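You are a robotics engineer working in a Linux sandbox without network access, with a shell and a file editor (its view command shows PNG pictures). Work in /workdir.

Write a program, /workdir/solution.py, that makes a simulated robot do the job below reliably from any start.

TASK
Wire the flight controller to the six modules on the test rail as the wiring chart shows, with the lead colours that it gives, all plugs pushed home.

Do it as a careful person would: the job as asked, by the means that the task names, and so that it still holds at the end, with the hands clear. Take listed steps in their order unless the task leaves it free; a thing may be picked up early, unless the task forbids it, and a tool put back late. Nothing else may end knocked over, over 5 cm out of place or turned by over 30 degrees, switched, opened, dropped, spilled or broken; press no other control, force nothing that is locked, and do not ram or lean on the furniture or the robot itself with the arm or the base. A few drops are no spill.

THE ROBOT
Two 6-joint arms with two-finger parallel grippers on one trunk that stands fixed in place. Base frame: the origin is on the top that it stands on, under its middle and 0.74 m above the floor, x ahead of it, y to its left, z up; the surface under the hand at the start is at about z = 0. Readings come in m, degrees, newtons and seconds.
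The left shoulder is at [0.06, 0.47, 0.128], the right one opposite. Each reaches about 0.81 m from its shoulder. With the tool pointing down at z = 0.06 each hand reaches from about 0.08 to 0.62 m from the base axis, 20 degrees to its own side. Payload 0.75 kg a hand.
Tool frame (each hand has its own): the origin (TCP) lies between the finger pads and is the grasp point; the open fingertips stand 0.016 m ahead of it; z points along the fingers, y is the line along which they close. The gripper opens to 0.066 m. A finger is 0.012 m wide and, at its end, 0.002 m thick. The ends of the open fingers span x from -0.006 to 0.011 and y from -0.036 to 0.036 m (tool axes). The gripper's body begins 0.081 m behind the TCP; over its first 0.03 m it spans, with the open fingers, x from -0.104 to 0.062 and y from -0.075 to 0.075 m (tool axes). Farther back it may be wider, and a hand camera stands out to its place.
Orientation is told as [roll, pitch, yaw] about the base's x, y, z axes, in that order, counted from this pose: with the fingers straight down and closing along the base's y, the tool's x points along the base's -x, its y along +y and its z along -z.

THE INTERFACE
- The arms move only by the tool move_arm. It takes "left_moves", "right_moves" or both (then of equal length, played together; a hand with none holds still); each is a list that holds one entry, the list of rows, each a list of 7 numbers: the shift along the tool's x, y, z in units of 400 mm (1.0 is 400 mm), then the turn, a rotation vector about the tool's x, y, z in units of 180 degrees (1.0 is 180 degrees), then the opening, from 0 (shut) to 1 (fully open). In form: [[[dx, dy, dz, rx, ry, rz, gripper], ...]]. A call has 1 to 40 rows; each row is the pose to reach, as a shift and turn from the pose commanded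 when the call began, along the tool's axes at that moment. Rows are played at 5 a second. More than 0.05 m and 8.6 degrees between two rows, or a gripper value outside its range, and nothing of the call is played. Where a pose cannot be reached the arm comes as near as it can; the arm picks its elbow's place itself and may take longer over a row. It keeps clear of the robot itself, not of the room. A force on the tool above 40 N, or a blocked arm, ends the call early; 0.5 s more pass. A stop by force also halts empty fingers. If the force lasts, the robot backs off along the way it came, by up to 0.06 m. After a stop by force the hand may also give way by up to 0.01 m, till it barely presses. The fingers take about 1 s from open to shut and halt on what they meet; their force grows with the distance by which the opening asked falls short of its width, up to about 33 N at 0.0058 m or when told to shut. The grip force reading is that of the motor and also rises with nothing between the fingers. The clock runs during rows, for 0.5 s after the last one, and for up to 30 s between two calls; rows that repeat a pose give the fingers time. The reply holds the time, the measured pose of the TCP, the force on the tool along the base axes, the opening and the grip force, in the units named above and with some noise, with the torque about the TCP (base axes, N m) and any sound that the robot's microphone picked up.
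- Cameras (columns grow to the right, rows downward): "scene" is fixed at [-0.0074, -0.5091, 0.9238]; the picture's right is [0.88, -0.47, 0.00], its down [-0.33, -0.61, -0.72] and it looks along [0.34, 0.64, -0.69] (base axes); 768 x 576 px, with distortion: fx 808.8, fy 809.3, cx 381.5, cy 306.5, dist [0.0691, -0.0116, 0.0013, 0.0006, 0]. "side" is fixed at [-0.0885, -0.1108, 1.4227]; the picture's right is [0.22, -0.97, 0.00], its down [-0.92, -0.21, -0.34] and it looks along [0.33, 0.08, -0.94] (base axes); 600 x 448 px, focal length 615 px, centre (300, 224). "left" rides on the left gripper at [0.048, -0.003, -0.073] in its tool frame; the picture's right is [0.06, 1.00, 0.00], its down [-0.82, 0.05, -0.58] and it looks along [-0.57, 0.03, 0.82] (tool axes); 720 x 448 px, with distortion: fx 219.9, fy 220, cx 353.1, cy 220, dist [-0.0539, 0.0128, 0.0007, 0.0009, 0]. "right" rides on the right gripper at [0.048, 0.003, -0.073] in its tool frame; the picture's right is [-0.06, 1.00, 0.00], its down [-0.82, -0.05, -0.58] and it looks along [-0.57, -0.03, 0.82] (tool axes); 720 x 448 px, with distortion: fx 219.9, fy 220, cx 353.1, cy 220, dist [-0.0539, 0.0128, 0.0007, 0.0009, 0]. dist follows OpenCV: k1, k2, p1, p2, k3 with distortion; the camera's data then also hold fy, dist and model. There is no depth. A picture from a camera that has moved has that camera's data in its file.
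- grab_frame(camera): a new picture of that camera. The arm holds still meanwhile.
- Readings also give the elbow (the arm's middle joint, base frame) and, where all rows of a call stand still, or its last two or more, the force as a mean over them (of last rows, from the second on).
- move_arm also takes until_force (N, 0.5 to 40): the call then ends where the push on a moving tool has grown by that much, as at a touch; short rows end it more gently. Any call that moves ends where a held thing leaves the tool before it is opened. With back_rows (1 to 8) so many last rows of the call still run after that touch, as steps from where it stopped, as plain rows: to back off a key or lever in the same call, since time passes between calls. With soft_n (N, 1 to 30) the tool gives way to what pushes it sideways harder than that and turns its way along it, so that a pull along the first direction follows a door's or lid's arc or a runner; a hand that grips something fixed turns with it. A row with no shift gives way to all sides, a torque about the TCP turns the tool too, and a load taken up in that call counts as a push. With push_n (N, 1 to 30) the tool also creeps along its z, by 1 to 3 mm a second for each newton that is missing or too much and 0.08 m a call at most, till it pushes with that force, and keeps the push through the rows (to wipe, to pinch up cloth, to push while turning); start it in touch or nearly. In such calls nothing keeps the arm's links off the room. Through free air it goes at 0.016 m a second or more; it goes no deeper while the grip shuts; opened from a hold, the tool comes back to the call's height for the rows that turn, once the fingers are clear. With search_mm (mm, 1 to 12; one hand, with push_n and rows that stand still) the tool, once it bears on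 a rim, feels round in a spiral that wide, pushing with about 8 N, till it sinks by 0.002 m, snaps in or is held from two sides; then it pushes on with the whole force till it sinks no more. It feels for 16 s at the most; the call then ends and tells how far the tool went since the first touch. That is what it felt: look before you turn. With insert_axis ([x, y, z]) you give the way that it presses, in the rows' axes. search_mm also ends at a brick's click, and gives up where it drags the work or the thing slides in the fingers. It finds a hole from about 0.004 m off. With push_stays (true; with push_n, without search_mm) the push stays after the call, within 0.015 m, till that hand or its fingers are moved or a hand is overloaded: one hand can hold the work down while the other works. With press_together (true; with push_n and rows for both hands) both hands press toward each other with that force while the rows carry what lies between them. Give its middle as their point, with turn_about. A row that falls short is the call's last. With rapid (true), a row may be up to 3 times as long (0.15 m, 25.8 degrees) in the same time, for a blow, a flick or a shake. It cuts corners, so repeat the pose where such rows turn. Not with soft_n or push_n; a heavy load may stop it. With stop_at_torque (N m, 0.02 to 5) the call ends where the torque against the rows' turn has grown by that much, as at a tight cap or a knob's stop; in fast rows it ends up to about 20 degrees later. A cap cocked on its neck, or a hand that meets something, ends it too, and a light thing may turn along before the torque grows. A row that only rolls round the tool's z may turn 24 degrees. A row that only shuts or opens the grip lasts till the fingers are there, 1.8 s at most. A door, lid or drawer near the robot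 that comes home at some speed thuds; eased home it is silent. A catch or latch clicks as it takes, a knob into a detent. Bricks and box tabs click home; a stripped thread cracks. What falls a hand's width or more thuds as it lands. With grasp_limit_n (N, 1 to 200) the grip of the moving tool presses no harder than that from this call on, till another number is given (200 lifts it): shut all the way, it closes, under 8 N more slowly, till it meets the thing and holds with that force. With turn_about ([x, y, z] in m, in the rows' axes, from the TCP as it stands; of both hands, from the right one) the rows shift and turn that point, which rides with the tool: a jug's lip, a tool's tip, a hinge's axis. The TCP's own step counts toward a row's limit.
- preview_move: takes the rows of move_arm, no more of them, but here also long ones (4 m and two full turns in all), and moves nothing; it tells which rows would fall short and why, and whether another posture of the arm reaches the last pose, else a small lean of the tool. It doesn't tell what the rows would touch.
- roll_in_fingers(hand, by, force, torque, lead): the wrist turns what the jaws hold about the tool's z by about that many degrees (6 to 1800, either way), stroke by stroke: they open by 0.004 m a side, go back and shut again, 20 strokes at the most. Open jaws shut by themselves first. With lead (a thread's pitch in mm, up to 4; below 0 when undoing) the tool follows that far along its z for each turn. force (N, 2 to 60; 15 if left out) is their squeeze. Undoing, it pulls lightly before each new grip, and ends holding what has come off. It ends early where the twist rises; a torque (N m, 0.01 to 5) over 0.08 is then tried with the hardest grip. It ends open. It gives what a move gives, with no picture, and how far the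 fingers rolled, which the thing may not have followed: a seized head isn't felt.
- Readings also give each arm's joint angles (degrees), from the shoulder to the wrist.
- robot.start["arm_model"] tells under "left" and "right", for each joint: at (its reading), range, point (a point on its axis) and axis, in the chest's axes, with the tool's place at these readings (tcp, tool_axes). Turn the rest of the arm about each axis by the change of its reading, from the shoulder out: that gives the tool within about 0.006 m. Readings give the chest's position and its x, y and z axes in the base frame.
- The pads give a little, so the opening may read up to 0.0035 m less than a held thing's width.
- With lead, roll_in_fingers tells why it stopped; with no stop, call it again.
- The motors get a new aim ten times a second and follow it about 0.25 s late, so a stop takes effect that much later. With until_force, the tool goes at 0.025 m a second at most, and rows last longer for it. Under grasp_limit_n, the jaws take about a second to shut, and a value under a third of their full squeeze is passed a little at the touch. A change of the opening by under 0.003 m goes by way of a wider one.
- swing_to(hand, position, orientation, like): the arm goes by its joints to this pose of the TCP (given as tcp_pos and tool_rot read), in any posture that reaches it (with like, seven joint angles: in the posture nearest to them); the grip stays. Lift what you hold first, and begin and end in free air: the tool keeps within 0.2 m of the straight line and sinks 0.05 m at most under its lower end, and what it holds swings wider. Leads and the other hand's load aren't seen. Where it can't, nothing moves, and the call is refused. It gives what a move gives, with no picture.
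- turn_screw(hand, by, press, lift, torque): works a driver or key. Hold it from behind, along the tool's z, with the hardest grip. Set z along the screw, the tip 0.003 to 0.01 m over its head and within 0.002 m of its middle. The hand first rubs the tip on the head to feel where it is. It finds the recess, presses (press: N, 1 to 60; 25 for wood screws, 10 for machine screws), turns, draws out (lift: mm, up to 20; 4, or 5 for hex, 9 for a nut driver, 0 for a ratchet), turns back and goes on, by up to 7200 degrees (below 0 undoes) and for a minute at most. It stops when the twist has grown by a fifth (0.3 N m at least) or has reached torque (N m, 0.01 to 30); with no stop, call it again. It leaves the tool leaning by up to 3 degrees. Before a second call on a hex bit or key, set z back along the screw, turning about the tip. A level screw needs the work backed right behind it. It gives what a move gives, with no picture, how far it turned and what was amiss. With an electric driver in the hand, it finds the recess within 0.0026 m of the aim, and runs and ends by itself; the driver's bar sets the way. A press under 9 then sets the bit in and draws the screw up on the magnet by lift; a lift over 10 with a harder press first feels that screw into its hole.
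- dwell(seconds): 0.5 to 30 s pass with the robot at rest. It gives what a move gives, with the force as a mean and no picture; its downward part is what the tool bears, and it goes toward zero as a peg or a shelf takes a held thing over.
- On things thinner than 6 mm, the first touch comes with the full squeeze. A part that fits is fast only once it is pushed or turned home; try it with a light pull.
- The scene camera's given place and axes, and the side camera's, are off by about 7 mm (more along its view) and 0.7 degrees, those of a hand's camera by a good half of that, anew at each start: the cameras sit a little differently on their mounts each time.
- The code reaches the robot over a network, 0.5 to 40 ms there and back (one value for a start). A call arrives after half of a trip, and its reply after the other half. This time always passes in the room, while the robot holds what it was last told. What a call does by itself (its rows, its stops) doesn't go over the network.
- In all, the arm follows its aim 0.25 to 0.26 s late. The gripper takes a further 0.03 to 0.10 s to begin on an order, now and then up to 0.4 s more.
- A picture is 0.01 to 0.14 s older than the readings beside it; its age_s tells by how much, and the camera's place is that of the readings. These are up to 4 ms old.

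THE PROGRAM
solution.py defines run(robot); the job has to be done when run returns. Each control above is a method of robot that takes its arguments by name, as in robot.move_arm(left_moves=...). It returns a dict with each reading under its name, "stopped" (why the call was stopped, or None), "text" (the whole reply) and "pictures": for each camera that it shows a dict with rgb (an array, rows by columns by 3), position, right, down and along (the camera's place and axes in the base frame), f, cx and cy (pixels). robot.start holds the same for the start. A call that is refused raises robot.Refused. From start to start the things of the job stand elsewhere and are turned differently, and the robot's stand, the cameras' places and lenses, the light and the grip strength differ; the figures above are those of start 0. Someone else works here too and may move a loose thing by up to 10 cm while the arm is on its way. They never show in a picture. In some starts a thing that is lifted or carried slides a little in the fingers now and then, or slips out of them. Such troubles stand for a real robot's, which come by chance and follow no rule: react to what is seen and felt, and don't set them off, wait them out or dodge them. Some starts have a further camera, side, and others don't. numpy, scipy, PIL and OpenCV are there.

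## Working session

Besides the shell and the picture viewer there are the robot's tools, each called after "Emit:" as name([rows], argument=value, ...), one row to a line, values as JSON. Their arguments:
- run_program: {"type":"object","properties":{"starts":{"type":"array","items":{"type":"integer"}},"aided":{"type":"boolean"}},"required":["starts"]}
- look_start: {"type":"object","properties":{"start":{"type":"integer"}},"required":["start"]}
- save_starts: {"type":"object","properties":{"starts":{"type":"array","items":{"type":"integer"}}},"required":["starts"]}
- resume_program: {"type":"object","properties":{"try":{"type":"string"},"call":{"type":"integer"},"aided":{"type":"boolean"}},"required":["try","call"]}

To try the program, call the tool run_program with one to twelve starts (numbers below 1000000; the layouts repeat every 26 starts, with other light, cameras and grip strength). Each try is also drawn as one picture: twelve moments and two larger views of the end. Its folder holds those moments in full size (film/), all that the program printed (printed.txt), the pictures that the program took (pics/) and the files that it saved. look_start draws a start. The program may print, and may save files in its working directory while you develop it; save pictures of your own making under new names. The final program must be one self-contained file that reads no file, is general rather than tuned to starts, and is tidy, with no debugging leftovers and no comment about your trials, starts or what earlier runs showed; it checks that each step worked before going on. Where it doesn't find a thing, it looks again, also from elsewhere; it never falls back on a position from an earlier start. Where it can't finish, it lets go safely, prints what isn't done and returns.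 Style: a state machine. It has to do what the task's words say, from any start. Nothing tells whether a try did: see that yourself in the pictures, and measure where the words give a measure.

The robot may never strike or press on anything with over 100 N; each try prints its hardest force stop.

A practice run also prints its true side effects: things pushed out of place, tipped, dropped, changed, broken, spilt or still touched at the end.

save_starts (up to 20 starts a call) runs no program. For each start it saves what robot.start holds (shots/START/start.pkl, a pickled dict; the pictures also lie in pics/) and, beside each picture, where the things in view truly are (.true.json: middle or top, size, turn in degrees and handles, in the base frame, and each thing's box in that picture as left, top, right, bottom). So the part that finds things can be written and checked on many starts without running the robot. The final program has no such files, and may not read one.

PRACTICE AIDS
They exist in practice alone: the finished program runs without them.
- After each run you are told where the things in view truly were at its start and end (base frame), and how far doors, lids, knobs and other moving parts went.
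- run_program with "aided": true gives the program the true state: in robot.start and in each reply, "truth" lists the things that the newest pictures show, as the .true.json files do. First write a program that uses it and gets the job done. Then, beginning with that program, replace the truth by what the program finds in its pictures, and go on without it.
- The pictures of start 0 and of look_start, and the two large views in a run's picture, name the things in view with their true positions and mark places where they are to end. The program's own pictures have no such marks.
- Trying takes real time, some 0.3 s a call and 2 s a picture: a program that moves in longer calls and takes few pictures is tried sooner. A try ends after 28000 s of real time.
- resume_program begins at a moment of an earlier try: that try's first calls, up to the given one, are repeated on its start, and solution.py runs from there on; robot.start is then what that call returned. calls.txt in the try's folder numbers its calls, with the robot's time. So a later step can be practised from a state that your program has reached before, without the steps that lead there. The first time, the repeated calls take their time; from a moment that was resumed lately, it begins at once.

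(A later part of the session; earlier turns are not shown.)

```bash
cd /workdir && cat src/77_planner.py src/80_job.py
```

```text
# --------------------------------------------------------------------------- what to do next

# A plug is taken to a socket, or with direct false to a better place; a cable is lifted by a pinch and laid down anew.
Take = namedtuple("Take", "lead arm plug socket tilt direct")
Pinch = namedtuple("Pinch", "cost place tilt yaw heading hang tips")
Hoist = namedtuple("Hoist", "lead arm path")


def map_cells(points):
    return np.clip(np.round((MAP_CORNER - points[..., :2]) / MAP_STEP), 0, np.subtract(MAP_SHAPE, 1)).astype(np.int32)


def gaps_from(points, filled=False):
    """A map of the bench that tells the distance from some points, or from their hull (below 0 within it)."""
    free, cells = np.ones(MAP_SHAPE, np.uint8), map_cells(points)
    if filled:
        cv2.fillConvexPoly(free, cv2.convexHull(cells[:, ::-1].copy()), 0)
    free[tuple(cells.T)] = 0
    return MAP_STEP * (cv2.distanceTransform(free, cv2.DIST_L2, 5) - filled * cv2.distanceTransform(1 - free, cv2.DIST_L2, 5))


def least_gap(gaps, points):
    return gaps[tuple(map_cells(points).T)].min()


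class Places:
    """The ways to lay something on the bench, each with its tip at a point and turned to a heading."""

    def __init__(self, outline, headings):
        x, y, self.heading = (axis.ravel() for axis in np.meshgrid(np.arange(-0.30, -0.03, 0.0125), np.arange(-0.30, 0.31, 0.0125), headings))
        self.tip, self.ahead, self.left = np.c_[x, y], towards(self.heading), towards(self.heading + 90)
        self.points = self.tip[:, None] + outline[:, :1] * self.ahead[:, None] + outline[:, 1:] * self.left[:, None]
        self.cells = map_cells(self.points) @ np.array([MAP_SHAPE[1], 1], np.int32)

    def at(self, back, left=0.0):
        return self.tip - back * self.ahead + left * self.left

    def crowding(self, gaps, margin):
        """0 where it keeps that margin, 1 where it touches, more where it overlaps."""
        near = ramp(gaps, margin, 0.002).astype(np.float32).ravel()[self.cells]
        return near.max(1) + 2 * near.mean(1)


LEAD_PLACES = Places(np.array([(x, y) for x in np.linspace(0, -0.165, 12) for y in (-0.036, 0, 0.036)]
                              + [(-0.18, -0.022), (-0.19, 0), (-0.18, 0.022)]), range(-60, 61, 15))
PLUG_PLACES = Places(np.array([(x, y) for x in (-0.005, -0.017, -0.029) for y in (-0.012, 0, 0.012)] + [(-0.04, 0)]), range(-105, 106, 15))


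def apart(points, place):
    return np.linalg.norm(points - place[:2], axis=-1)


class Planner:
    """Picks the next step. A lead is wired only once the room that it sweeps is free of the other loose ones."""

    def __init__(self, arms, leads, hoists, awkward):
        self.arms, self.hoists, self.awkward = arms, hoists, awkward
        self.leads = [lead for lead in leads if len(lead.course)]
        self.loose = [lead for lead in self.leads if len(lead.open) == 2]
        self.wired = [lead for lead in self.leads if len(lead.open) < 2]
        self.gaps = {lead: gaps_from(lead.points) for lead in self.leads}
        self.crowding = {lead: LEAD_PLACES.crowding(self.gaps[lead], 0.02 if lead in self.loose else 0.04) for lead in self.leads}
        self.loops = {lead: LEAD_PLACES.crowding(gaps_from(lead.loop(), True), 0.025) for lead in self.leads if lead.open}
        self.pinches = {}

    # -- single plugs

    def other_plugs(self, plug=None):
        return [end for lead in self.leads for end in lead.ends if end is not plug]

    def serves(self, arm, socket):
        return arm.stretch(grasp_on(seated(socket), TILTS[-1])) < MOST_STRETCH

    def take(self, lead, plug, socket, tilts=TILTS):
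        """The best way to take a plug: straight to its socket if an arm can. None if no hand gets at it."""
        ways = []
        for arm, tilt in itertools.product(self.arms, tilts):
            hand = grasp_on(plug, tilt)
            stretch = arm.stretch(seated(socket) @ inverse(plug) @ hand)
            direct = stretch < MOST_STRETCH
            cost = (abs(tilt - 20) / 40 + 0.3 * (arm is not self.arms[0]) + 10 * max(arm.stretch(hand) - EASY_STRETCH, 0)
                    + (30 * max(stretch - EASY_STRETCH, 0) if direct else 5))
            ways.append((cost, hand, Take(lead, arm, plug, socket, tilt, direct)))
        for _, hand, take in sorted(ways, key=lambda way: way[0]):
            if (abs(heading_of(plug)) < 160 and take.arm.reaches(hand)
                    and has_room(take.arm, hand, PLUG_OPENING, self.other_plugs(plug))):
                return take
        return None

    def takes(self, lead):
        """How to take each of a lead's loose plugs, in the best order. None if the lead has to be laid down anew."""
        if len(lead.plugs) < len(lead.open) or lead.colour in self.awkward:
            return None
        plugs = lead.plugs[::-1] if len(lead.open) == 2 and lead.winding() < 0 else lead.plugs
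        takes = [self.take(lead, plug, socket) for plug, socket in zip(plugs, lead.open)]
        if None in takes:
            return None
        if len(takes) == 2:
            outward = [side * (SOCKET_Y[take.socket] - take.plug[1, 3]) for side, take in zip((1, -1), takes)]
            costs = [abs(way) + 10 * max(-0.02 - way, 0) + 0.3 * (not take.direct) for way, take in zip(outward, takes)]
            takes = takes[::-1] if costs[1] < costs[0] else takes
        return takes

    def plug_costs(self, lead, socket, arm):
        """What speaks against each place for a plug of this lead, to be laid there by this arm."""
        places = PLUG_PLACES
        cost = sum(places.crowding(self.gaps[other], 0.018) for other in self.leads if other is not lead)
        cost = 2 * cost + places.crowding(gaps_from(lead.points[len(lead.course) // 3:len(lead.course) * 2 // 3]), 0.01) * 0.3
        cost += 2 * apart(places.tip, seated(socket)[:, 3]) + np.abs(places.heading) / 150
        if len(lead.ends) == 2:
            slack = places.at(2 * TIP) - boot_of(lead.ends[1])[:2]
            needed = np.linalg.norm(slack, axis=1) + 0.0004 * np.abs(wrapped(bearing(slack) - places.heading)) + 0.045
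            cost += 10 * ramp(needed, CABLE_LENGTH - 0.02, CABLE_LENGTH) * (len(lead.open) == 1)
        reach = np.min([apart(places.at(TIP + 0.06), other.shoulder) for other in self.arms if self.serves(other, socket)], 0)
        return (cost + 5 * ramp(reach, 0.53, 0.57) + 10 * ramp(apart(places.at(TIP + 0.06), arm.shoulder), 0.54, 0.58)
                + 10 * self.near_robot(places.at(TIP)))

    def plug_place(self, take):
        """The poses in which to lay down a plug that can't go straight to its socket, the best first."""
        lead = copy.copy(take.lead)
        if len(lead.ends) == 2 and take.plug is lead.ends[1]:
            lead.ends = lead.ends[::-1]
        self.gaps[lead], self.leads = self.gaps[take.lead], [lead if other is take.lead else other for other in self.leads]
        order = np.argsort(self.plug_costs(lead, take.socket, take.arm))[:40]
        return [pose(euler(0, 0, PLUG_PLACES.heading[k]), (*PLUG_PLACES.at(TIP)[k], BODY_HALF[2])) for k in order]

    # -- whole leads

    def near_robot(self, hands):
        return sum(ramp(apart(hands, place), radius + 0.125, radius + 0.1) for arm in self.arms for place, radius in posts(arm))

    def pinch(self, lead, arm):
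        """Where this arm can pinch a cable, clear of the others: a loose lead at its middle, else near its loose end."""
        if (lead, arm) not in self.pinches:
            self.pinches[lead, arm] = self.find_pinch(lead, arm)
        return self.pinches[lead, arm]

    def find_pinch(self, lead, arm):
        whole = len(lead.open) == 2
        course, showing = (lead.course, lead.showing) if lead.plugs else (lead.course[::-1], lead.showing[::-1])
        steps = np.arange(len(course))
        around = np.concatenate([other.points for other in self.leads if other is not lead] + [plug_points(end) for end in lead.ends])
        gaps = np.minimum(distances(course, around), (cdist(course, course) + (np.abs(steps[:, None] - steps) < 7)).min(1))
        costs = np.abs(steps - (len(course) // 2 if whole else 6)) / 8 + 4 * ramp(gaps, 0.018, 0.007) + 2 * ramp(showing, 0.25, 0.05)
        for k in [k for k in np.argsort(costs) if 2 < k < len(course) - (3 if whole else 30) and gaps[k] > 0.005][:16]:
            heading = bearing(course[k - 2] - course[k + 2])
            tips = (course[0] + course[-1]) / 2 if whole else course[0]
            hang = CABLE_STEP * (max(k, len(course) - 1 - k) if whole else k) + 2 * TIP - 0.012 * whole
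            yaw = wrapped(2 * heading) / 2
            for tilt, yaw in itertools.product((0, 14, -14, 25, -25), (yaw, yaw - np.copysign(180, yaw))):
                hand = fingers_at((*course[k], PINCH_Z), tilt, yaw)
                if abs(yaw) < 125 and arm.reaches(hand) and has_room(arm, hand, CABLE_OPENING, self.other_plugs()):
                    if whole:
                        heading += 90 * np.sign(wrapped(bearing(tips - course[k]) - heading))
                    cost = costs[k] / 4 + abs(tilt) / 100 + 0.2 * (arm is not self.arms[0])
                    return Pinch(cost, course[k], tilt, yaw, wrapped(heading), hang, tips)
        return None

    def hoist(self, lead, arm, places, costs):
        """The cheapest place to which this arm can lift a lead: (cost, its number, the step), or None."""
        pinch = self.pinch(lead, arm)
        if not pinch:
            return None
        hang = min(pinch.hang, 0.19)
        costs = (costs + pinch.cost + 20 * self.near_robot(places.at(hang))
                 + 20 * ramp(apart(places.at(0.1 * hang), arm.shoulder), 0.585, 0.60))
        for k in np.argsort(costs)[:8]:
            path = hoist_path(arm, pinch, places.at(hang)[k], places.heading[k], len(lead.open) == 2)
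            if arm.reaches(*itertools.chain(*path)):
                return costs[k], k, Hoist(lead, arm, path)
        return None

    def unreadiness(self, lead):
        """For each place of a lead, the steps that it would still need before it could be wired from there."""
        places, (left, right) = LEAD_PLACES, SOCKET_Y[lead.sockets]
        steps = np.maximum(ramp(places.tip[:, 1], left, left + 0.03), ramp(places.tip[:, 1], right, right - 0.03))
        for socket, side in zip(lead.sockets, (0.03, -0.03)):
            reach = np.min([apart(places.at(TIP + 0.06, side), arm.shoulder) for arm in self.arms if self.serves(arm, socket)], 0)
            steps = np.maximum(steps, 0.8 * ramp(reach, 0.53, 0.57))
        return steps + np.abs(places.heading) / 200 + apart(places.tip, np.array([0, (left + right) / 2]))

    def best_hoist(self, lead, costs):
        costs = costs + 4 * sum(self.crowding[other] for other in self.wired)
        found = [self.hoist(lead, arm, LEAD_PLACES, costs) for arm in self.arms]
        return min(filter(None, found), key=lambda way: way[0], default=None)

    def lies_ready(self, lead):
        left, right = SOCKET_Y[lead.sockets]
        return (right - 0.04 < np.mean([plug[1, 3] for plug in lead.plugs]) < left + 0.04 and abs(lead.winding()) == 1
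                and all(abs(heading_of(plug)) < 80 and plug[0, 3] < 0 for plug in lead.plugs)
                and all(least_gap(self.gaps[other], lead.points) > 0.004 for other in self.wired))

    def clear_room(self, lead, points, margin):
        """The cost of lifting the other loose leads out of the room that this one sweeps from these points, and the first step."""
        room = gaps_from(np.concatenate([lead.loop(), points]), True)
        in_room, crowding = LEAD_PLACES.crowding(room, 0.025), {other: self.crowding[other] for other in self.loose}
        blocking = [other for other in self.loose if other is not lead and self.hoists[other.colour] < MOST_HOISTS
                    and least_gap(room, other.points) < margin]
        total, steps = 0.0, []
        while blocking:
            ways = [self.best_hoist(other, 4 * in_room + 3 * sum(crowding[each] for each in crowding if each is not other)
                                    + 0.7 * self.unreadiness(other) + 0.15 * sum(self.loops[each] for each in self.loops if each is not other))
                    for other in blocking]
            if not any(ways):
                return total + 6 * len(blocking), steps
            cost, k, step = min(filter(None, ways), key=lambda way: way[0])
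            total, crowding[step.lead] = total + 1 + cost, LEAD_PLACES.crowding(gaps_from(LEAD_PLACES.points[k]), 0.02)
            steps.append(step), blocking.remove(step.lead)
        return total, steps

    def options(self, lead):
        """Ways to get a loose lead wired, as (cost, first step): from where it lies, or from a place before its sockets."""
        options, tired = [], self.hoists[lead.colour] >= MOST_HOISTS
        if len(lead.plugs) == 2 and (self.lies_ready(lead) or tired):
            cost, steps = self.clear_room(lead, lead.points, 0.004)
            takes = self.takes(lead)
            if takes:
                options.append((cost + sum(not take.direct for take in takes), (steps + takes)[0]))
        if not (options and options[0][0] < 1.5) and not (options and tired):
            way = self.best_hoist(lead, 3 * self.unreadiness(lead) + sum(self.crowding[other] for other in self.loose if other is not lead))
            if way:
                cost, steps = self.clear_room(lead, LEAD_PLACES.points[way[1]], 0.004)
                under = [step for step in steps if least_gap(self.gaps[step.lead], LEAD_PLACES.points[way[1]]) < 0.012]
                options.append((1 + 0.3 * way[0] + cost, steps[0] if under else way[2]))
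        return options

    def second_end(self, lead):
        """The next step for a lead with one plug home."""
        takes = self.takes(lead)
        if takes:
            return takes[0]
        ways = [self.hoist(lead, arm, PLUG_PLACES, self.plug_costs(lead, lead.open[0], arm)) for arm in self.arms]
        return min(filter(None, ways), key=lambda way: way[0], default=[None])[-1]

    def next_step(self, colours, current):
        """The next step for one of the leads of these colours, the current one if possible: (its colour, the step), or None."""
        for lead in self.wired:
            step = lead.open and lead.colour in colours and self.second_end(lead)
            if step:
                return lead.colour, step
        leads = [lead for lead in self.loose if lead.colour in colours]
        for group in ([lead for lead in leads if lead.colour == current], leads):
            options = [(cost - 15 * lead.loop()[:, 0].min(), lead.colour, step) for lead in group for cost, step in self.options(lead)]
            trace("note", "options", *[f"{colour} {cost:.1f} {type(step).__name__} {step.lead.colour};" for cost, colour, step in options])  #dev
            if options:
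                return min(options, key=lambda option: option[0])[1:]
        return None


def hoist_path(arm, pinch, place, heading, whole):
    """The hand's poses to pinch a cable, to peel it off the bench, to carry it, and to lay it down with the pinch at a place."""
    swing, hang = heading - pinch.heading, pinch.hang
    if whole and abs(swing) > 120:
        swing -= np.copysign(180, swing)
    ahead, top = towards(heading) * hang, hang + 0.03

    def hand(point, height, share):
        return arm.leaned(fingers_at((*point, height), 0, pinch.yaw + share * swing))

    peel = pinch.tips - pinch.place
    over = pinch.place + 0.75 * peel
    over[0] = min(over[0], -0.04)
    over += (arm.shoulder[:2] - over) * max(1 - 0.585 / apart(over, arm.shoulder), 0)
    return ([fingers_at((*pinch.place, PINCH_Z), pinch.tilt, pinch.yaw)],
            [hand(pinch.place + along * (over - pinch.place), up * top, 0) for along, up in ((0.2, 0.27), (0.63, 0.6), (1, 1))],
            [hand((over + place + 0.9 * ahead) / 2, top, 0.5), hand(place + 0.9 * ahead, top, 1)],
            [hand(place + along * ahead, up * hang + 0.005, 1) for along, up in ((0.85, 0.9), (0.53, 0.68), (0.18, 0.32), (0, 0))])


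# --------------------------------------------------------------------------- the job

OVERVIEWS = [(-0.06, 0.17, 0.21, 5, 0), (-0.05, -0.05, 0.20, 10, 0), (-0.12, -0.14, 0.19, 5, 0), (-0.17, 0.10, 0.21, 0, 0)]
GRASP_OPENING = 0.024


class Sighting:
    def __init__(self, colour, plug, score):
        self.colour, self.pose, self.score = colour, upright(plug), score

    @property
    def place(self):
        return self.pose[:3, 3]


class Job:
    """The state machine: each state is a method that returns the next one."""

    def __init__(self, robot):
        self.left, self.right = Arm(robot, "left"), Arm(robot, "right")
        self.arm, self.wiring = self.left, None
        self.home, self.loose, self.pictures = {}, [], []
        self.failures = dict.fromkeys(LEADS, 0)
        self.target = self.socket = self.held = self.tilt = None
        self.rounds = 0

    def run(self):
        state = self.survey
        while state:
            trace("state", self, state.__name__)  #dev
            state = state()

    # -- helpers

    def park(self, arm):
        self.rise(arm)
        arm.move(arm.frame @ view_pose(REST[arm.name]), grip=1.0)

    def rise(self, arm, height=0.11):
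        if arm.tool[2, 3] < height - 0.02:
            arm.move(shifted(arm.tool, (0, 0, height - arm.tool[2, 3])))

    def use(self, arm):
        if arm is not self.arm:
            self.park(self.arm)
        self.arm = arm

    def open_sockets(self, colour):
        return [socket for socket in self.wiring[colour] if socket not in self.home]

    def others(self, sighting):
        return [other.pose for other in self.loose if other is not sighting] + [seated(socket) for socket in self.home]

    def find_loose(self, pictures, colour, middle, reach):
        """The plugs of a colour that lie about in these pictures, the surest first."""
        found = []
        for picture in pictures:
            for score, plug in spot_plugs(picture, colour, middle, reach):
                if score > 0.3 and all(np.linalg.norm(other.place - plug[:3, 3]) > 0.009 for other in found):
                    fits = [fit_plug(pictures, colour, plug @ pose(euler(roll, 0, 0)), LOOSE_SPREAD) for roll in (0, 90)]
                    found.append(Sighting(colour, *max(fits, key=lambda fit: fit[1])))
        kept = []
        taken = [seated(socket)[:3, 3] for socket in self.home]
        for sighting in sorted(found, key=lambda sighting: -sighting.score):
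            if sighting.score > 0.45 and all(np.linalg.norm(sighting.place - place) > 0.011 for place in taken):
                kept.append(sighting), taken.append(sighting.place)
        return kept

    def direct_grasp(self, sighting, socket, arms):
        """An arm and a tilt with which a plug can be taken and put into a socket."""
        for tilt in (20, 10, 28, 0):
            hand = grasp_on(sighting.pose, tilt)
            inserted = seated(socket) @ inverse(sighting.pose) @ hand
            for arm in arms:
                if (all(arm.reaches(goal) for goal in (hand, shifted(hand, (0, 0, 0.05)), inserted))
                        and room_for(hand, GRASP_OPENING, self.others(sighting)) > 0):
                    return arm, tilt
        return None

    # -- states

    def survey(self):
        self.park(self.right)
        for arm in (self.left, self.right):
            self.use(arm)
            if not any(find_rail(arm) for _ in range(2)):
                return self.finish
        self.wiring = read_chart(self.left)
        trace("note", self.wiring)  #dev
        return self.scan if self.wiring else self.finish

    def scan(self):
        self.rounds += 1
        if len(self.home) == len(SOCKET_Y) or self.rounds > 24:
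            return self.check
        self.use(self.left)
        self.rise(self.arm)
        self.pictures = []
        for view in OVERVIEWS:
            self.arm.move(view_pose(view), grip=1.0, rest=1)
            self.pictures.append(self.arm.look())
        self.loose = []
        for colour in LEADS:
            if self.open_sockets(colour):
                self.loose += self.find_loose(self.pictures, colour, (-0.12, -0.01), (0.16, 0.34))[:len(self.open_sockets(colour))]
        for sighting in self.loose:  #dev
            trace("note", "loose", sighting.colour, show(sighting.pose), round(sighting.score, 2))  #dev
        return self.choose

    def choose(self):
        options = []
        for sighting in self.loose:
            sockets = self.open_sockets(sighting.colour)
            twins = [other for other in self.loose if other.colour == sighting.colour and other is not sighting]
            for socket in sockets:
                cost = 2 * self.failures[sighting.colour] - 10 * sighting.place[0] + 4 * (1 - sighting.score) + 2 * len(sockets)
                for other in self.loose:
                    for each in sockets:
                        under = other.place[0] > -0.075 and abs(other.place[1] - SOCKET_Y[each]) < 0.03
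                        if under and other is not sighting:
                            cost += 5 if each == socket else 2 * (other.colour != sighting.colour)
                if twins and len(sockets) == 2:
                    side = np.sign(sighting.place[1] - twins[0].place[1])
                    cost += 1.0 * (side != np.sign(SOCKET_Y[socket] - SOCKET_Y[sum(sockets) - socket]))
                    cost += 0.5 * (side != np.sign(SOCKET_Y[socket] - sighting.place[1]))
                cost += 3 * (abs(lean_of(sighting.pose)[0]) > 35)
                way = self.direct_grasp(sighting, socket, (self.left, self.right))
                options.append((cost + (0 if way else 1.5), sighting, socket, way))
        if not options:
            return self.check
        cost, self.target, self.socket, way = min(options, key=lambda option: option[0])
        trace("note", "choose", self.target.colour, show(self.target.pose), self.socket, round(cost, 1), way and (way[0].name, way[1]))  #dev
        self.relay = way is None
        if way is None:
            way = next(((arm, tilt) for tilt in (20, 10, 28, 0) for arm in (self.left, self.right)
                        if arm.reaches(grasp_on(self.target.pose, tilt)) and room_for(grasp_on(self.target.pose, tilt), GRASP_OPENING, self.others(self.target)) > 0), None)
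        if way is None:
            return self.setback("no way to take it")
        self.use(way[0])
        self.tilt = way[1]
        return self.inspect

    def setback(self, why):
        trace("note", "SETBACK", why)  #dev
        self.failures[self.target.colour] += 1
        return self.scan

    def inspect(self):
        arm, target = self.arm, self.target
        self.rise(arm)
        hand = grasp_on(target.pose, self.tilt)
        back = -0.015 * target.pose[:3, 0] * [1, 1, 0]
        arm.move(shifted(hand, (0, 0, 0.10)), shifted(hand, back + (0, 0, 0.06)), grip=GRASP_OPENING / FULL_OPENING, rest=1)
        pictures = [arm.look()]
        near = self.find_loose(pictures, target.colour, target.place, (0.025, 0.025))
        if not near:
            return self.setback("it isn't there any more")
        plug = min(near, key=lambda sighting: np.linalg.norm(sighting.place - target.place)).pose
        arm.move(shifted(grasp_on(plug, self.tilt), (0, 0, 0.024)), speed=0.08, rest=1)
        pictures.append(arm.look())
        plug, target.score = fit_plug(pictures, target.colour, plug, LOOSE_SPREAD)
        target.pose = upright(plug)
        trace("note", "close", show(target.pose), round(target.score, 2))  #dev
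        return self.grasp

    def grasp(self):
        arm, target = self.arm, self.target
        hand = grasp_on(target.pose, self.tilt)
        for height in (0.017, 0.011, 0.005, 0.001):
            arm.creep(shifted(hand, (0, 0, height)))
        arm.settle(hand, 0.001, 2)
        arm.look()  #dev
        trace("note", "miss", (arm.miss(hand)[:3] * 1000).round(1))  #dev
        arm.fingers(0, rest=4)
        self.held = inverse(arm.tool) @ target.pose
        if not 0.0118 < arm.opening < 0.0148:
            arm.look()  #dev
            self.let_go()
            return self.setback(f"the fingers hold {arm.opening}")
        arm.move(shifted(arm.tool, (0, 0, 0.045)), speed=0.06)
        if not self.see_held():
            self.relay = True
        return self.lay_down if self.relay else self.carry

    def see_held(self):
        """Measure how the plug lies in the fingers. False if it can't be put into a socket like that."""
        picture = self.arm.look()
        pitch = np.degrees(np.arctan2(self.held[2, 0], -self.held[0, 0]))
        start = pose(euler(180, -pitch, 180), self.held[:3, 3] * [1, 0, 1])
        fits = [fit_plug([picture], self.target.colour, picture.tool @ start @ pose(euler(0, pitch, 0)), HELD_SPREAD)
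                for pitch in (0, -12, 12)]
        plug, score = max(fits, key=lambda fit: fit[1])
        self.held = inverse(picture.tool) @ plug
        trace("note", "held", show(self.held), round(score, 2))  #dev
        return score > 0.7

    def let_go(self):
        arm = self.arm
        arm.fingers(0.022, rest=3)
        arm.move(arm.tool @ pose(place=(0, 0, -0.025)), speed=0.05)

    def hand_at(self, gap, up=0.0):
        """The hand's pose with the plug's tip so far before its socket."""
        return shifted(seated(self.socket, TIP - BODY_HALF[0] + gap), (0, 0, up)) @ inverse(self.held)

    def carry(self):
        arm = self.arm
        arm.move(self.hand_at(0.04, 0.035), self.hand_at(0.034), speed=0.12)
        arm.creep(self.hand_at(0.026))
        if not self.see_held():
            return self.lay_down
        self.tries = 0
        return self.align

    def align(self):
        arm = self.arm
        for _ in range(4):
            for gap in (0.019, 0.014, 0.010, 0.006, 0.0025):
                arm.creep(self.hand_at(gap), slack=0.0012)
            miss = apply(arm.tool @ self.held, (TIP, 0, 0)) - (0, SOCKET_Y[self.socket], SOCKET_Z)
            trace("note", "tip", (miss * 1000).round(1))  #dev
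            if np.abs(miss[1:]).max() < 0.0011:
                break
            arm.move(self.hand_at(0.028), speed=0.05)
        return self.insert

    def insert(self):
        arm = self.arm
        arm.look()  #dev
        arm.play([arm.aim], rest=1, push_n=15, search_mm=3, insert_axis=arm.tool[0, :3].tolist())
        snapped, arm.aim = "snap" in arm.text, arm.reading
        tip = apply(arm.tool @ self.held, (TIP, 0, 0)) - (0, SOCKET_Y[self.socket], SOCKET_Z)
        trace("note", "in", (tip * 1000).round(1), snapped)  #dev
        arm.look()  #dev
        if snapped:
            self.home[self.socket] = self.target.colour
            self.let_go()
            arm.look()  #dev
            return self.scan
        self.tries += 1
        arm.move(shifted(arm.tool, (-0.03, 0, 0)), speed=0.04)
        return self.align if self.see_held() and self.tries < 3 else self.lay_down

    def lay_down(self):
        arm = self.arm
        spot = pose(euler(0, 0, -15), (-0.08, -0.17, 0.0065)) if self.relay else pose(place=(-0.09, SOCKET_Y[self.socket], 0.0065))
        hand = spot @ inverse(self.held)
        arm.move(shifted(hand, (0, 0, 0.04)), shifted(hand, (0, 0, 0.008)), speed=0.1)
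        arm.creep(hand)
        self.let_go()
        arm.look()  #dev
        return self.scan

    def check(self):
        return self.finish

    def finish(self):
        self.park(self.arm)
        print("home", len(self.home), self.failures, self.rounds)


def run(robot):
    Job(robot).run()
```

```bash
cd /workdir && cat tmp/t_plan.py tmp/e8.py tmp/v1.py; ls shots
```

```text
import sys; sys.path.insert(0,'/workdir')
from off import *
import sol
job=revive(fake(11),'runs/014_start11/state/0062_scan.pkl'); arms=(job.left,job.right)
for a,v in zip(arms,[(-0.15,0.11,0.17,-20,0),(-0.18,-0.55,0.22,0,0)]): a.joints=a.joints_for(view_pose(v),np.radians([0,10,90,0,90,0]))[0]
def mk(colour,course,plugs,home):
    L=Lead.__new__(Lead); L.colour=colour; L.sockets=sorted(WIRING[colour],key=lambda s:-SOCKET_Y[s]); L.open=[s for s in L.sockets if s not in home]
    L.plugs=plugs; L.ends=plugs+[seated(s) for s in L.sockets if s in home]; L.course=course; L.points=np.concatenate([course,*map(plug_points,L.ends)]); L.showing=np.ones(len(course)); return L
def U(colour,tip,h,w):
    r=w/2; leg=(0.34-np.pi*r)/2; s=np.arange(69)*0.005
    a=np.clip((s-leg)/r,0,np.pi); x=-0.034-np.minimum(np.minimum(s,0.34-s),leg)-r*np.sin(a); y=r*np.cos(a)
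    T=pose(euler(0,0,h),(*tip,0.005))
    return mk(colour,apply(T,np.c_[x,y,0*x])[:,:2],[T@pose(place=(-TIP,k*r,0)) for k in (1,-1)],{})
def wired(colour):
    L=U(colour,(0,0),0,0.04); l,r=SOCKET_Y[L.sockets]; d=L.loop()[:,0].min()+0.027; t=np.linspace(0,1,69)
    return mk(colour,np.c_[-0.027+0.92*d*np.sin(t*np.pi)**0.8,l+(r-l)*t],[],set(L.sockets))
def pic(leads,t):
    im=np.zeros((170,230,3),'u1')+50; px=lambda p: np.round((np.array([0.03,0.345])-p[...,:2])[...,::-1]/0.003).astype('i4')
    cv2.line(im,(20,10),(210,10),(150,150,150))
    for pl,r in posts(arms[0]): cv2.circle(im,px(pl).tolist(),int(r/0.003),(0,0,0),-1)
    for L in leads:
        cv2.polylines(im,[px(L.course)],False,COL[L.colour],1)
        for e in L.ends: cv2.line(im,px(apply(e,(-TIP,0,0))).tolist(),px(apply(e,(0.012,0,0))).tolist(),COL[L.colour],3)
    cv2.putText(im,t,(30,165),0,0.4,(255,255,255),1); return im
sol.trace=lambda *a:None
rows=[]
for seed in range(int(sys.argv[1]),int(sys.argv[2])):
    rng=np.random.default_rng(seed)
    leads={c:U(c,(rng.uniform(-0.13,-0.015),y+rng.uniform(-0.035,0.035)),rng.uniform(-26,26),0.044) for c,y in dict(green=.24,orange=.13,blue=.04,red=-.05,white=-.14,yellow=-.23).items()}
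    hoists=dict.fromkeys(LEADS,0); cur=None; ims=[]; log=[]; t=time.time(); tm=0
    while any(L.open for L in leads.values()) and len(log)<22:
        t=time.time(); P=Planner(arms,list(leads.values()),hoists,set()); r=P.next_step(LEADS,cur); tm=max(tm,time.time()-t)
        if r is None: log.append('NONE'); ims.append(pic(leads.values(),'none')); break
        cur,step=r; c=step.lead.colour
        if isinstance(step,Hoist):
            ims.append(pic(leads.values(),f'{cur}: lift {c} {step.arm.name[0]}')); hoists[c]+=1; log.append(c[0]+step.arm.name[0].upper()*(step.arm is arms[1]))
            end=apply(step.path[3][-1],FINGER_END)[:2]; h=bearing(apply(step.path[3][0],FINGER_END)[:2]-end)
            leads[c]=U(c,end+0.19*towards(h)+rng.normal(0,0.006,2),h+rng.normal(0,4),rng.uniform(0.04,0.07))
        else:
            tk=P.takes(step.lead); log.append('['+c.upper()[0]+''.join('*' for x in tk if not x.direct)+']'); leads[c]=wired(c)
    print(seed,sum(hoists.values()),' '.join(log),round(tm,1)); rows.append((ims+[ims[0]*0]*12)[:8])
save('a',rows[:7])
V=[(-0.05,0.19,0.16,-15,0),(-0.07,-0.10,0.15,-3,0),(-0.17,-0.15,0.16,-15,0),(-0.25,-0.04,0.17,-25,0),(-0.15,0.11,0.17,-20,0)]
def over(job):
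    arm=job.arm; job.rise(arm); P=[]
    trace('state',job,'over')
    for v in V:
        arm.move(view_pose(v),grip=1.0,rest=1,speed=0.24); P.append(arm.look())
    return P
def course_of(job,P,colour):
    M=Plan(P,(-0.17,0),(0.24,0.34))
    ps=job.find_loose(P,colour,(-0.12,-0.01),(0.16,0.34))[:2]
    s=ps[0]; c,v=M.follow(colour,apply(s.pose,(-TIP,0,0)),heading_of(s.pose)+180,0.34)
    trace('note',colour,[show(p.pose) for p in ps],(c[[0,17,34,51,68]]*1000).round().tolist(),v.mean())
    return c

def scene(arm): arm.robot.grab_frame(camera='scene'); trace('call')
def relay(job,c,tips,heading):
    arm=job.arm; k=34
    ax=(c[0]+c[-1])/2-c[k]; h0=np.degrees(np.arctan2(ax[1],ax[0])); u=np.r_[ax/np.linalg.norm(ax),0]
    t=c[k+2]-c[k-2]; yaw=np.degrees(np.arctan2(t[1],t[0])); yaw=(yaw+180)%180-180
    H=hand_pose((*c[k],0),0,yaw)@pose(place=-FINGER_END)
    trace('note','tug',show(H),arm.reaches(H))
    arm.move(shifted(H,(0,0,0.10)),shifted(H,(0,0,0.02)),grip=0.022/FULL_OPENING,rest=1)
    for h in (0.008,0.001): arm.creep(shifted(H,(0,0,h)))
    arm.settle(H,0.0015,2)
    arm.fingers(0,rest=3)
    arm.move(shifted(H,0.03*u+(0,0,0.06)),shifted(H,0.09*u+(0,0,0.13)),speed=0.08); scene(arm)
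    arm.move(shifted(H,0.14*u+(0,0,0.22)),speed=0.08); scene(arm)
    v=euler(0,0,heading)[:,0]
    G=pose(euler(0,0,heading-h0)@H[:3,:3],np.r_[tips,H[2,3]]-0.19*v)
    arm.move(shifted(G,0.17*v+(0,0,0.22)),speed=0.1,rest=4); scene(arm)
    arm.move(shifted(G,0.16*v+(0,0,0.175)),shifted(G,0.10*v+(0,0,0.135)),speed=0.06); scene(arm)
    arm.move(shifted(G,0.035*v+(0,0,0.065)),shifted(G,(0,0,0.005)),speed=0.06)
    arm.fingers(0.022,rest=3); arm.move(shifted(G,(0,0,0.04)),speed=0.08); scene(arm)
def run(robot):
    job,=recall(robot,'/workdir/runs/014_start11/state/0062_scan.pkl')
    job.left.read(robot.start); job.right.read(robot.start)
    job.use(job.left)
    P=over(job); c=course_of(job,P,'white'); c2=course_of(job,P,'orange'); c3=course_of(job,P,'blue')
    relay(job,c,(-0.17,-0.07),0)
    relay(job,c2,(-0.04,-0.10),-70)
    P=over(job); c=course_of(job,P,'blue')
    relay(job,c,(-0.14,0.15),15)
    P=over(job)
import sys; sys.path.insert(0,'/workdir')
from off import *
run,st=int(sys.argv[1]),int(sys.argv[2])
ims=[label(top(pics_after(run,st,c,5),x1=-0.42,y0=0.33,y1=-0.33,s=0.0012),c) for n,c,t in states(run,st) if n in('over','scan')]
sheet('a',ims,2 if len(ims)<5 else 3)
0
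1
10
11
12
13
14
15
16
17
18
19
2
20
21
22
23
24
25
26
27
3
4
5
52
6
7
8
9
```

View /workdir/tmp/a.png

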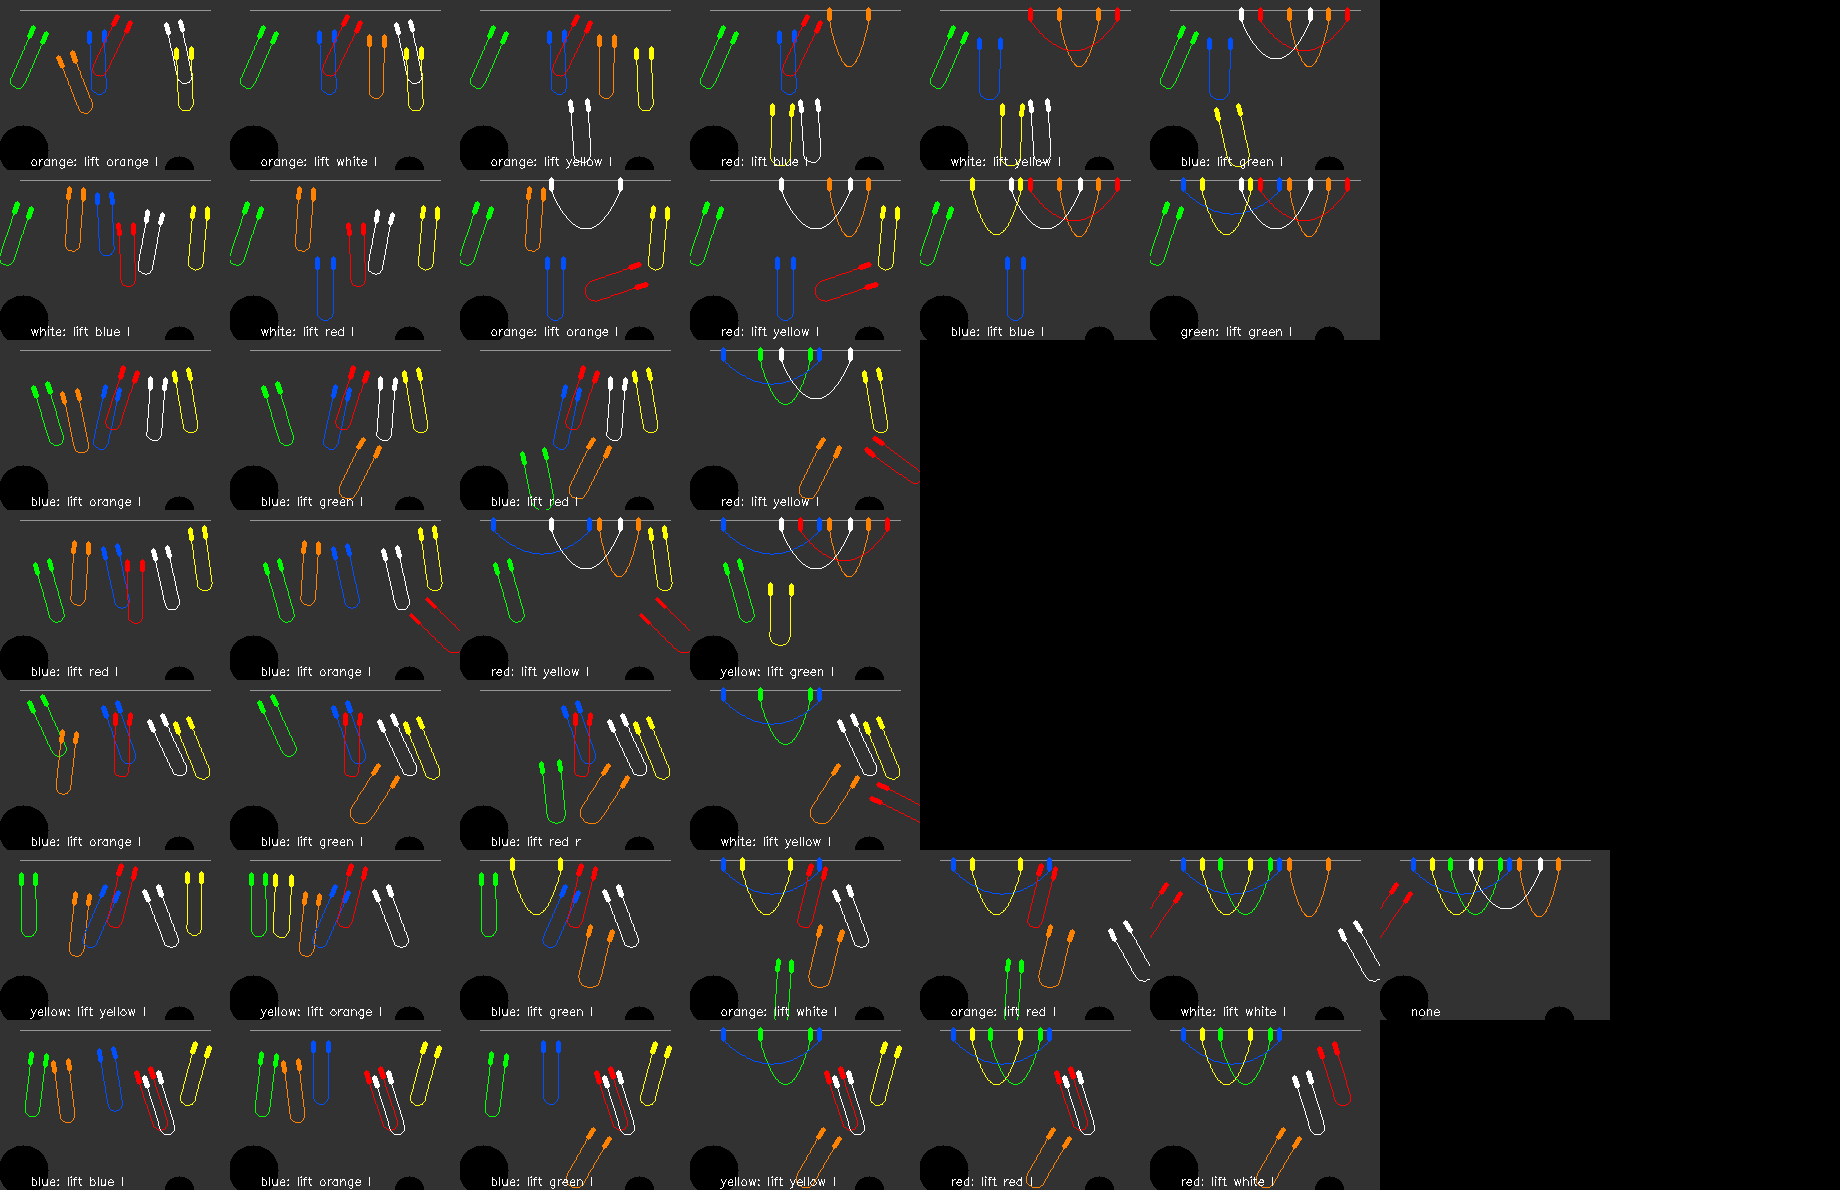

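```bash
cd /workdir && python3 tmp/v1.py 16 11 && cp tmp/a.png tmp/c.png; ls shots/0/pics; sed -n 1,200p runs/016_start11/log.txt | cut -c1-200 | head -70
```

```text
000_left.json
000_left.png
000_left.true.json
000_right.json
000_right.png
000_right.true.json
000_scene.json
000_scene.png
000_scene.true.json
000_side.json
000_side.png
000_side.true.json
1 mv r n1 [ -34.1 -296.6  107.5] [ -0.8 -30.1  34.2] e[ 1.1  3.  17.3] F[-0.6  0.3 -3.9] op66.0 sq0.1  
2 mv r n8 [-174.2 -545.8  225.4] [ 0.1 -1.5  1. ] e[-3.4 -0.5  0.3] F[4.1 1.7 1.7] op66.0 sq0.0  
== over call 2 t 2
3 mv l n5 [-50.  190.9 160.9] [ 0.2 15.3  0. ] e[ 1.5 -1.6 -1.3] F[-5.7  1.6 -1.4] op66.2 sq0.1  
4 pic left
5 mv l n7 [ -70.4 -103.   147.5] [ 0.3  2.8 -0.2] e[1.9 1.1 1.1] F[-7.3  6.5 -1.5] op66.2 sq0.0  
6 pic left
7 mv l n4 [-168.1 -149.1  159.9] [ 0.2 14.3 -0.2] e[-1.8 -0.1  3.3] F[-1.9  1.7 -0.5] op66.2 sq0.1  
8 pic left
9 mv l n4 [-250.9  -40.3  164.3] [ 0.8 25.3  0.6] e[-0.5  1.2  6.5] F[ 4.  -5.5  0.1] op66.2 sq0.0  
10 pic left
11 mv l n5 [-150.   112.3  169.5] [ 0.1 20.4  0.4] e[-1.6  0.1  4.2] F[ 2.6 -1.6 -1.8] op66.2 sq0.0  
12 pic left
# white ['[-119.6 -145.2    3.5] [-9.2 -1.  12.4]', '[-129.6 -101.7    4. ] [ 2.4  0.7 12.5]'] [[-136.0, -149.0], [-219.0, -167.0], [-297.0, -166.0], [-236.0, -124.0], [-153.0, -107.0]] 0.7853367
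# orange ['[-33.  191.4   4. ] [ 1.5 -0.2 -3.7]', '[-35.8 147.3   4.1] [-0.2 -0.4 -3.7]'] [[-50.0, 192.0], [-135.0, 190.0], [-210.0, 167.0], [-142.0, 142.0], [-57.0, 149.0]] 0.65833515
# blue ['[-37.1  73.    3.6] [  3.1  -0.  -27.2]', '[-57.7  33.9   3.7] [ -1.2   0.1 -27.7]'] [[-52.0, 81.0], [-127.0, 121.0], [-203.0, 138.0], [-152.0, 83.0], [-77.0, 44.0]] 0.7024755
# tug [-296.2 -168.5   16. ] [180.    0.  113.4] True
13 mv l n14 [-294.5 -167.9   38.3] [  0.3  -0.4 -66.9] e[-2.8 -0.8 -0.5] F[ 0.1 -0.5  2.8] op22.6 sq0.1  
14 mv l n3 [-294.8 -167.4   23.1] [  0.4   0.3 -66.5] e[-3.4 -1.6  0.8] F[0.4 1.2 2.1] op22.6 sq0.0  
15 mv l n2 [-294.6 -168.4   18.1] [  0.3   0.  -66.5] e[-3.6 -1.1 -0.5] F[ 0.6 -0.9  2. ] op22.6 sq0.0  
16 mv l n1 [-295.1 -167.7   16.1] [  0.3   0.  -66.5] e[-3.3 -1.6 -0.3] F[ 0.3 -1.   2.2] op22.6 sq0.1  
17 mv l n4 [-295.7 -167.8   15.6] [ -0.    0.  -66.4] e[-2.7 -1.5  0.2] F[-1.1  1.4  5.3] op0.8 sq33.2  
18 mv l n11 [-210.  -147.   136.4] [  0.2   1.  -66.7] e[ 0.3 -1.1 16.2] F[ 0.9 -1.  -3.1] op0.8 sq33.7  
20 mv l n7 [-160.6 -134.3  236.7] [  0.2  -0.4 -66.8] e[ 0.3 -1.2  2.6] F[-5.3  7.4 -3.6] op0.8 sq33.2  
22 mv l n8 [-190.4  -72.7  232.5] [ -0.    0.5 -80.6] e[0.1 2.4 8.6] F[ 4.2 -6.1  3.4] op0.8 sq32.7  
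24 mv l n10 [-259.1  -70.7  151.7] [  0.1   0.1 -80.3] e[-1.8 -0.2  6. ] F[ 2.5 -5.6  1.3] op0.8 sq33.1  
26 mv l n15 [-355.9  -69.3   21.6] [  0.1  -0.4 -80.5] e[-4.9 -1.2 -0.5] F[ 0.8 -1.1  1.3] op0.8 sq32.5  
27 mv l n4 [-357.1  -69.2   20.7] [  0.2  -0.4 -80.4] e[-3.8 -1.3  0.4] F[0.6 0.1 1.8] op21.9 sq0.0  
28 mv l n3 [-360.   -69.5   55. ] [  0.2   0.2 -80.3] e[-2.9 -5.5 10.6] F[ 0.3  0.  -4.2] op21.9 sq0.1  
# tug [-210.2  163.6   16. ] [180.    0.   79.3] True
30 mv l n11 [-208.9  160.9   38.9] [   0.7   -0.2 -100.9] e[-1.8  0.5 -2.5] F[-0.4  0.1  1.6] op21.9 sq0.1  
31 mv l n3 [-209.9  162.2   25. ] [   0.4   -0.1 -100.6] e[-2.1  0.9 -2.9] F[ 1.  -0.4  2.3] op21.9 sq0.0  
32 mv l n2 [-209.5  163.3   17.1] [  -0.     0.  -100.4] e[-2.7  0.9 -2.7] F[ 1.  -0.5  2.1] op21.9 sq0.1  
33 mv l n4 [-209.9  163.6   16.5] [  -0.2    0.  -100.5] e[-2.3  0.6 -2.1] F[-1.1 -0.6  1. ] op1.6 sq33.3  
34 mv l n11 [-120.5  165.6  147. ] [   0.    -0.2 -100.9] e[ 1.5 -1.   0.6] F[-4.   1.3 -1.2] op1.6 sq32.9  
36 mv l n7 [-71.2 165.9 236.4] [   0.1   -0.2 -100.9] e[1.7 0.4 0.6] F[-4.9  1.7 -2.8] op1.1 sq32.9  
38 mv l n17 [-46.7 -85.3 234.6] [  -0.1    0.2 -172.7] e[-2.4  1.6  1.4] F[ 1.6 -1.4  1.2] op0.9 sq32.9  
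40 mv l n11 [-71.  -14.1 151.4] [   0.     0.1 -171.8] e[-1.2  1.   8.6] F[ 6.7 -5.2  2.2] op0.9 sq33.5  
42 mv l n15 [-102.9   77.8   28.6] [   0.9    0.9 -172.2] e[-2.7  1.4 -4.2] F[ 1.4 -0.6  3.3] op1.0 sq33.6  
43 mv l n4 [-103.5   78.5   27.4] [   0.9    0.8 -172.3] e[-2.1  0.7 -3. ] F[ 0.8 -0.3  1.8] op21.9 sq0.0  
44 mv l n3 [-105.    79.5   57.5] [   0.3    0.3 -171.8] e[ 1.1 -3.   8.3] F[ 0.1 -0.2 -3. ] op21.9 sq0.0  
46 mv l n2 [-105.4   80.   109.3] [   0.3    0.3 -171.8] e[ 0.5 -2.1  9. ] F[ 1.2 -0.4 -3.7] op21.9 sq0.0  
== over call 46 t 95
47 mv l n26 [-51.  188.3 164.9] [-0.7 14.5 -0.1] e[1.  0.2 1. ] F[-5.2  0.3 -2.9] op65.7 sq0.0  
48 pic left
49 mv l n7 [ -70.  -101.   151.7] [-0.1  2.7 -0.1] e[ 0.7 -0.7  1.5] F[-5.8  6.6 -1.7] op65.7 sq0.1  
50 pic left
51 mv l n4 [-169.5 -149.2  160.6] [ 0.5 14.7  0. ] e[-1.2 -0.9  2.2] F[-6.5  7.5 -2.6] op65.7 sq0.0  
52 pic left
53 mv l n4 [-248.5  -40.4  168.2] [-0.1 24.8  0.2] e[-2.5  0.7  4.7] F[ 2.4 -5.   0. ] op65.7 sq0.0  
54 pic left
55 mv l n5 [-149.9  109.9  169.5] [-0.2 19.9  0.2] e[-2.3  1.3  3.6] F[ 4.9 -1.5 -1. ] op65.7 sq0.1  
56 pic left
# blue ['[-37.1  72.9   4.2] [  4.4   0.8 -26.9]', '[-57.7  33.9   4.4] [ -1.7   0.4 -27.4]'] [[-52.0, 81.0], [-127.0, 121.0], [-202.0, 137.0], [-152.0, 83.0], [-76.0, 44.0]] 0.7316053
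# tug [-203.8  134.8   16. ] [180.    0.   59.1] True
57 mv l n22 [-202.4  134.2   38.5] [   0.6    0.3 -120.9] e[-2.8  0.6 -2.5] F[-0.3 -1.   2.8] op22.2 sq0.1  
58 mv l n3 [-203.8  134.4   25. ] [   0.2    0.  -120.5] e[-2.7  0.6 -2.8] F[0.4 0.1 2.1] op22.2 sq0.1  
59 mv l n2 [-203.5  134.7   17.1] [   0.2    0.  -120.5] e[-3.   0.7 -2.5] F[-0.2 -0.7  2.5] op22.2 sq0.0  
60 mv l n4 [-203.9  135.    15.9] [  -0.1   -0.1 -120.7] e[-2.6  0.4 -1.4] F[ 1.4 -0.5  2.2] op1.5 sq33.5  
61 mv l n11 [-126.5   92.7  144.9] [  -0.1    0.  -120.8] e[ 1.5 -1.5  0.6] F[-3.7  2.4 -1. ] op0.9 sq33.5  
63 mv l n7 [-82.4  67.  234. ] [  -0.2    0.  -120.8] e[ 2.  -0.1  2.2] F[-5.4  3.  -2.4] op0.9 sq33.2  
65 mv l n11 [-159.5  143.4  236.3] [ -0.1  -0.1 -77.3] e[-1.2  1.3  2.3] F[ 4.  -2.5  1.3] op0.8 sq32.6  
67 mv l n10 [-225.6  127.2  152. ] [  0.3  -0.2 -76.9] e[-2.1 -0.6  1.1] F[ 4.  -2.5  1. ] op0.8 sq33.0  
69 mv l n14 [-320.8  102.5   21.5] [  0.3   0.2 -77.2] e[-4.  -1.1 -1.7] F[0.3 0.5 2.2] op0.8 sq33.1  
70 mv l n4 [-321.1  102.6   20.5] [  0.2   0.4 -77.2] e[-3.7 -1.2 -0.7] F[0.2 1.1 0.1] op21.9 sq0.0  
71 mv l n3 [-323.7  100.7   55.4] [  0.3   0.3 -77.4] e[-0.8 -4.3  4.5] F[ 1.4 -0.4 -4.2] op21.9 sq0.0  
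73 mv l n2 [-323.5  101.3  109.6] [  0.3   0.3 -77.3] e[-0.7 -3.3  4.6] F[ 0.   0.3 -2.7] op21.9 sq0.0  
== over call 73 t 155
74 mv l n13 [-49.4 188.  160. ] [-0.5 15.3 -0.3] e[ 0.5 -0.5  0.7] F[-4.7  0.7 -1.9] op65.7 sq0.0  
75 pic left
```

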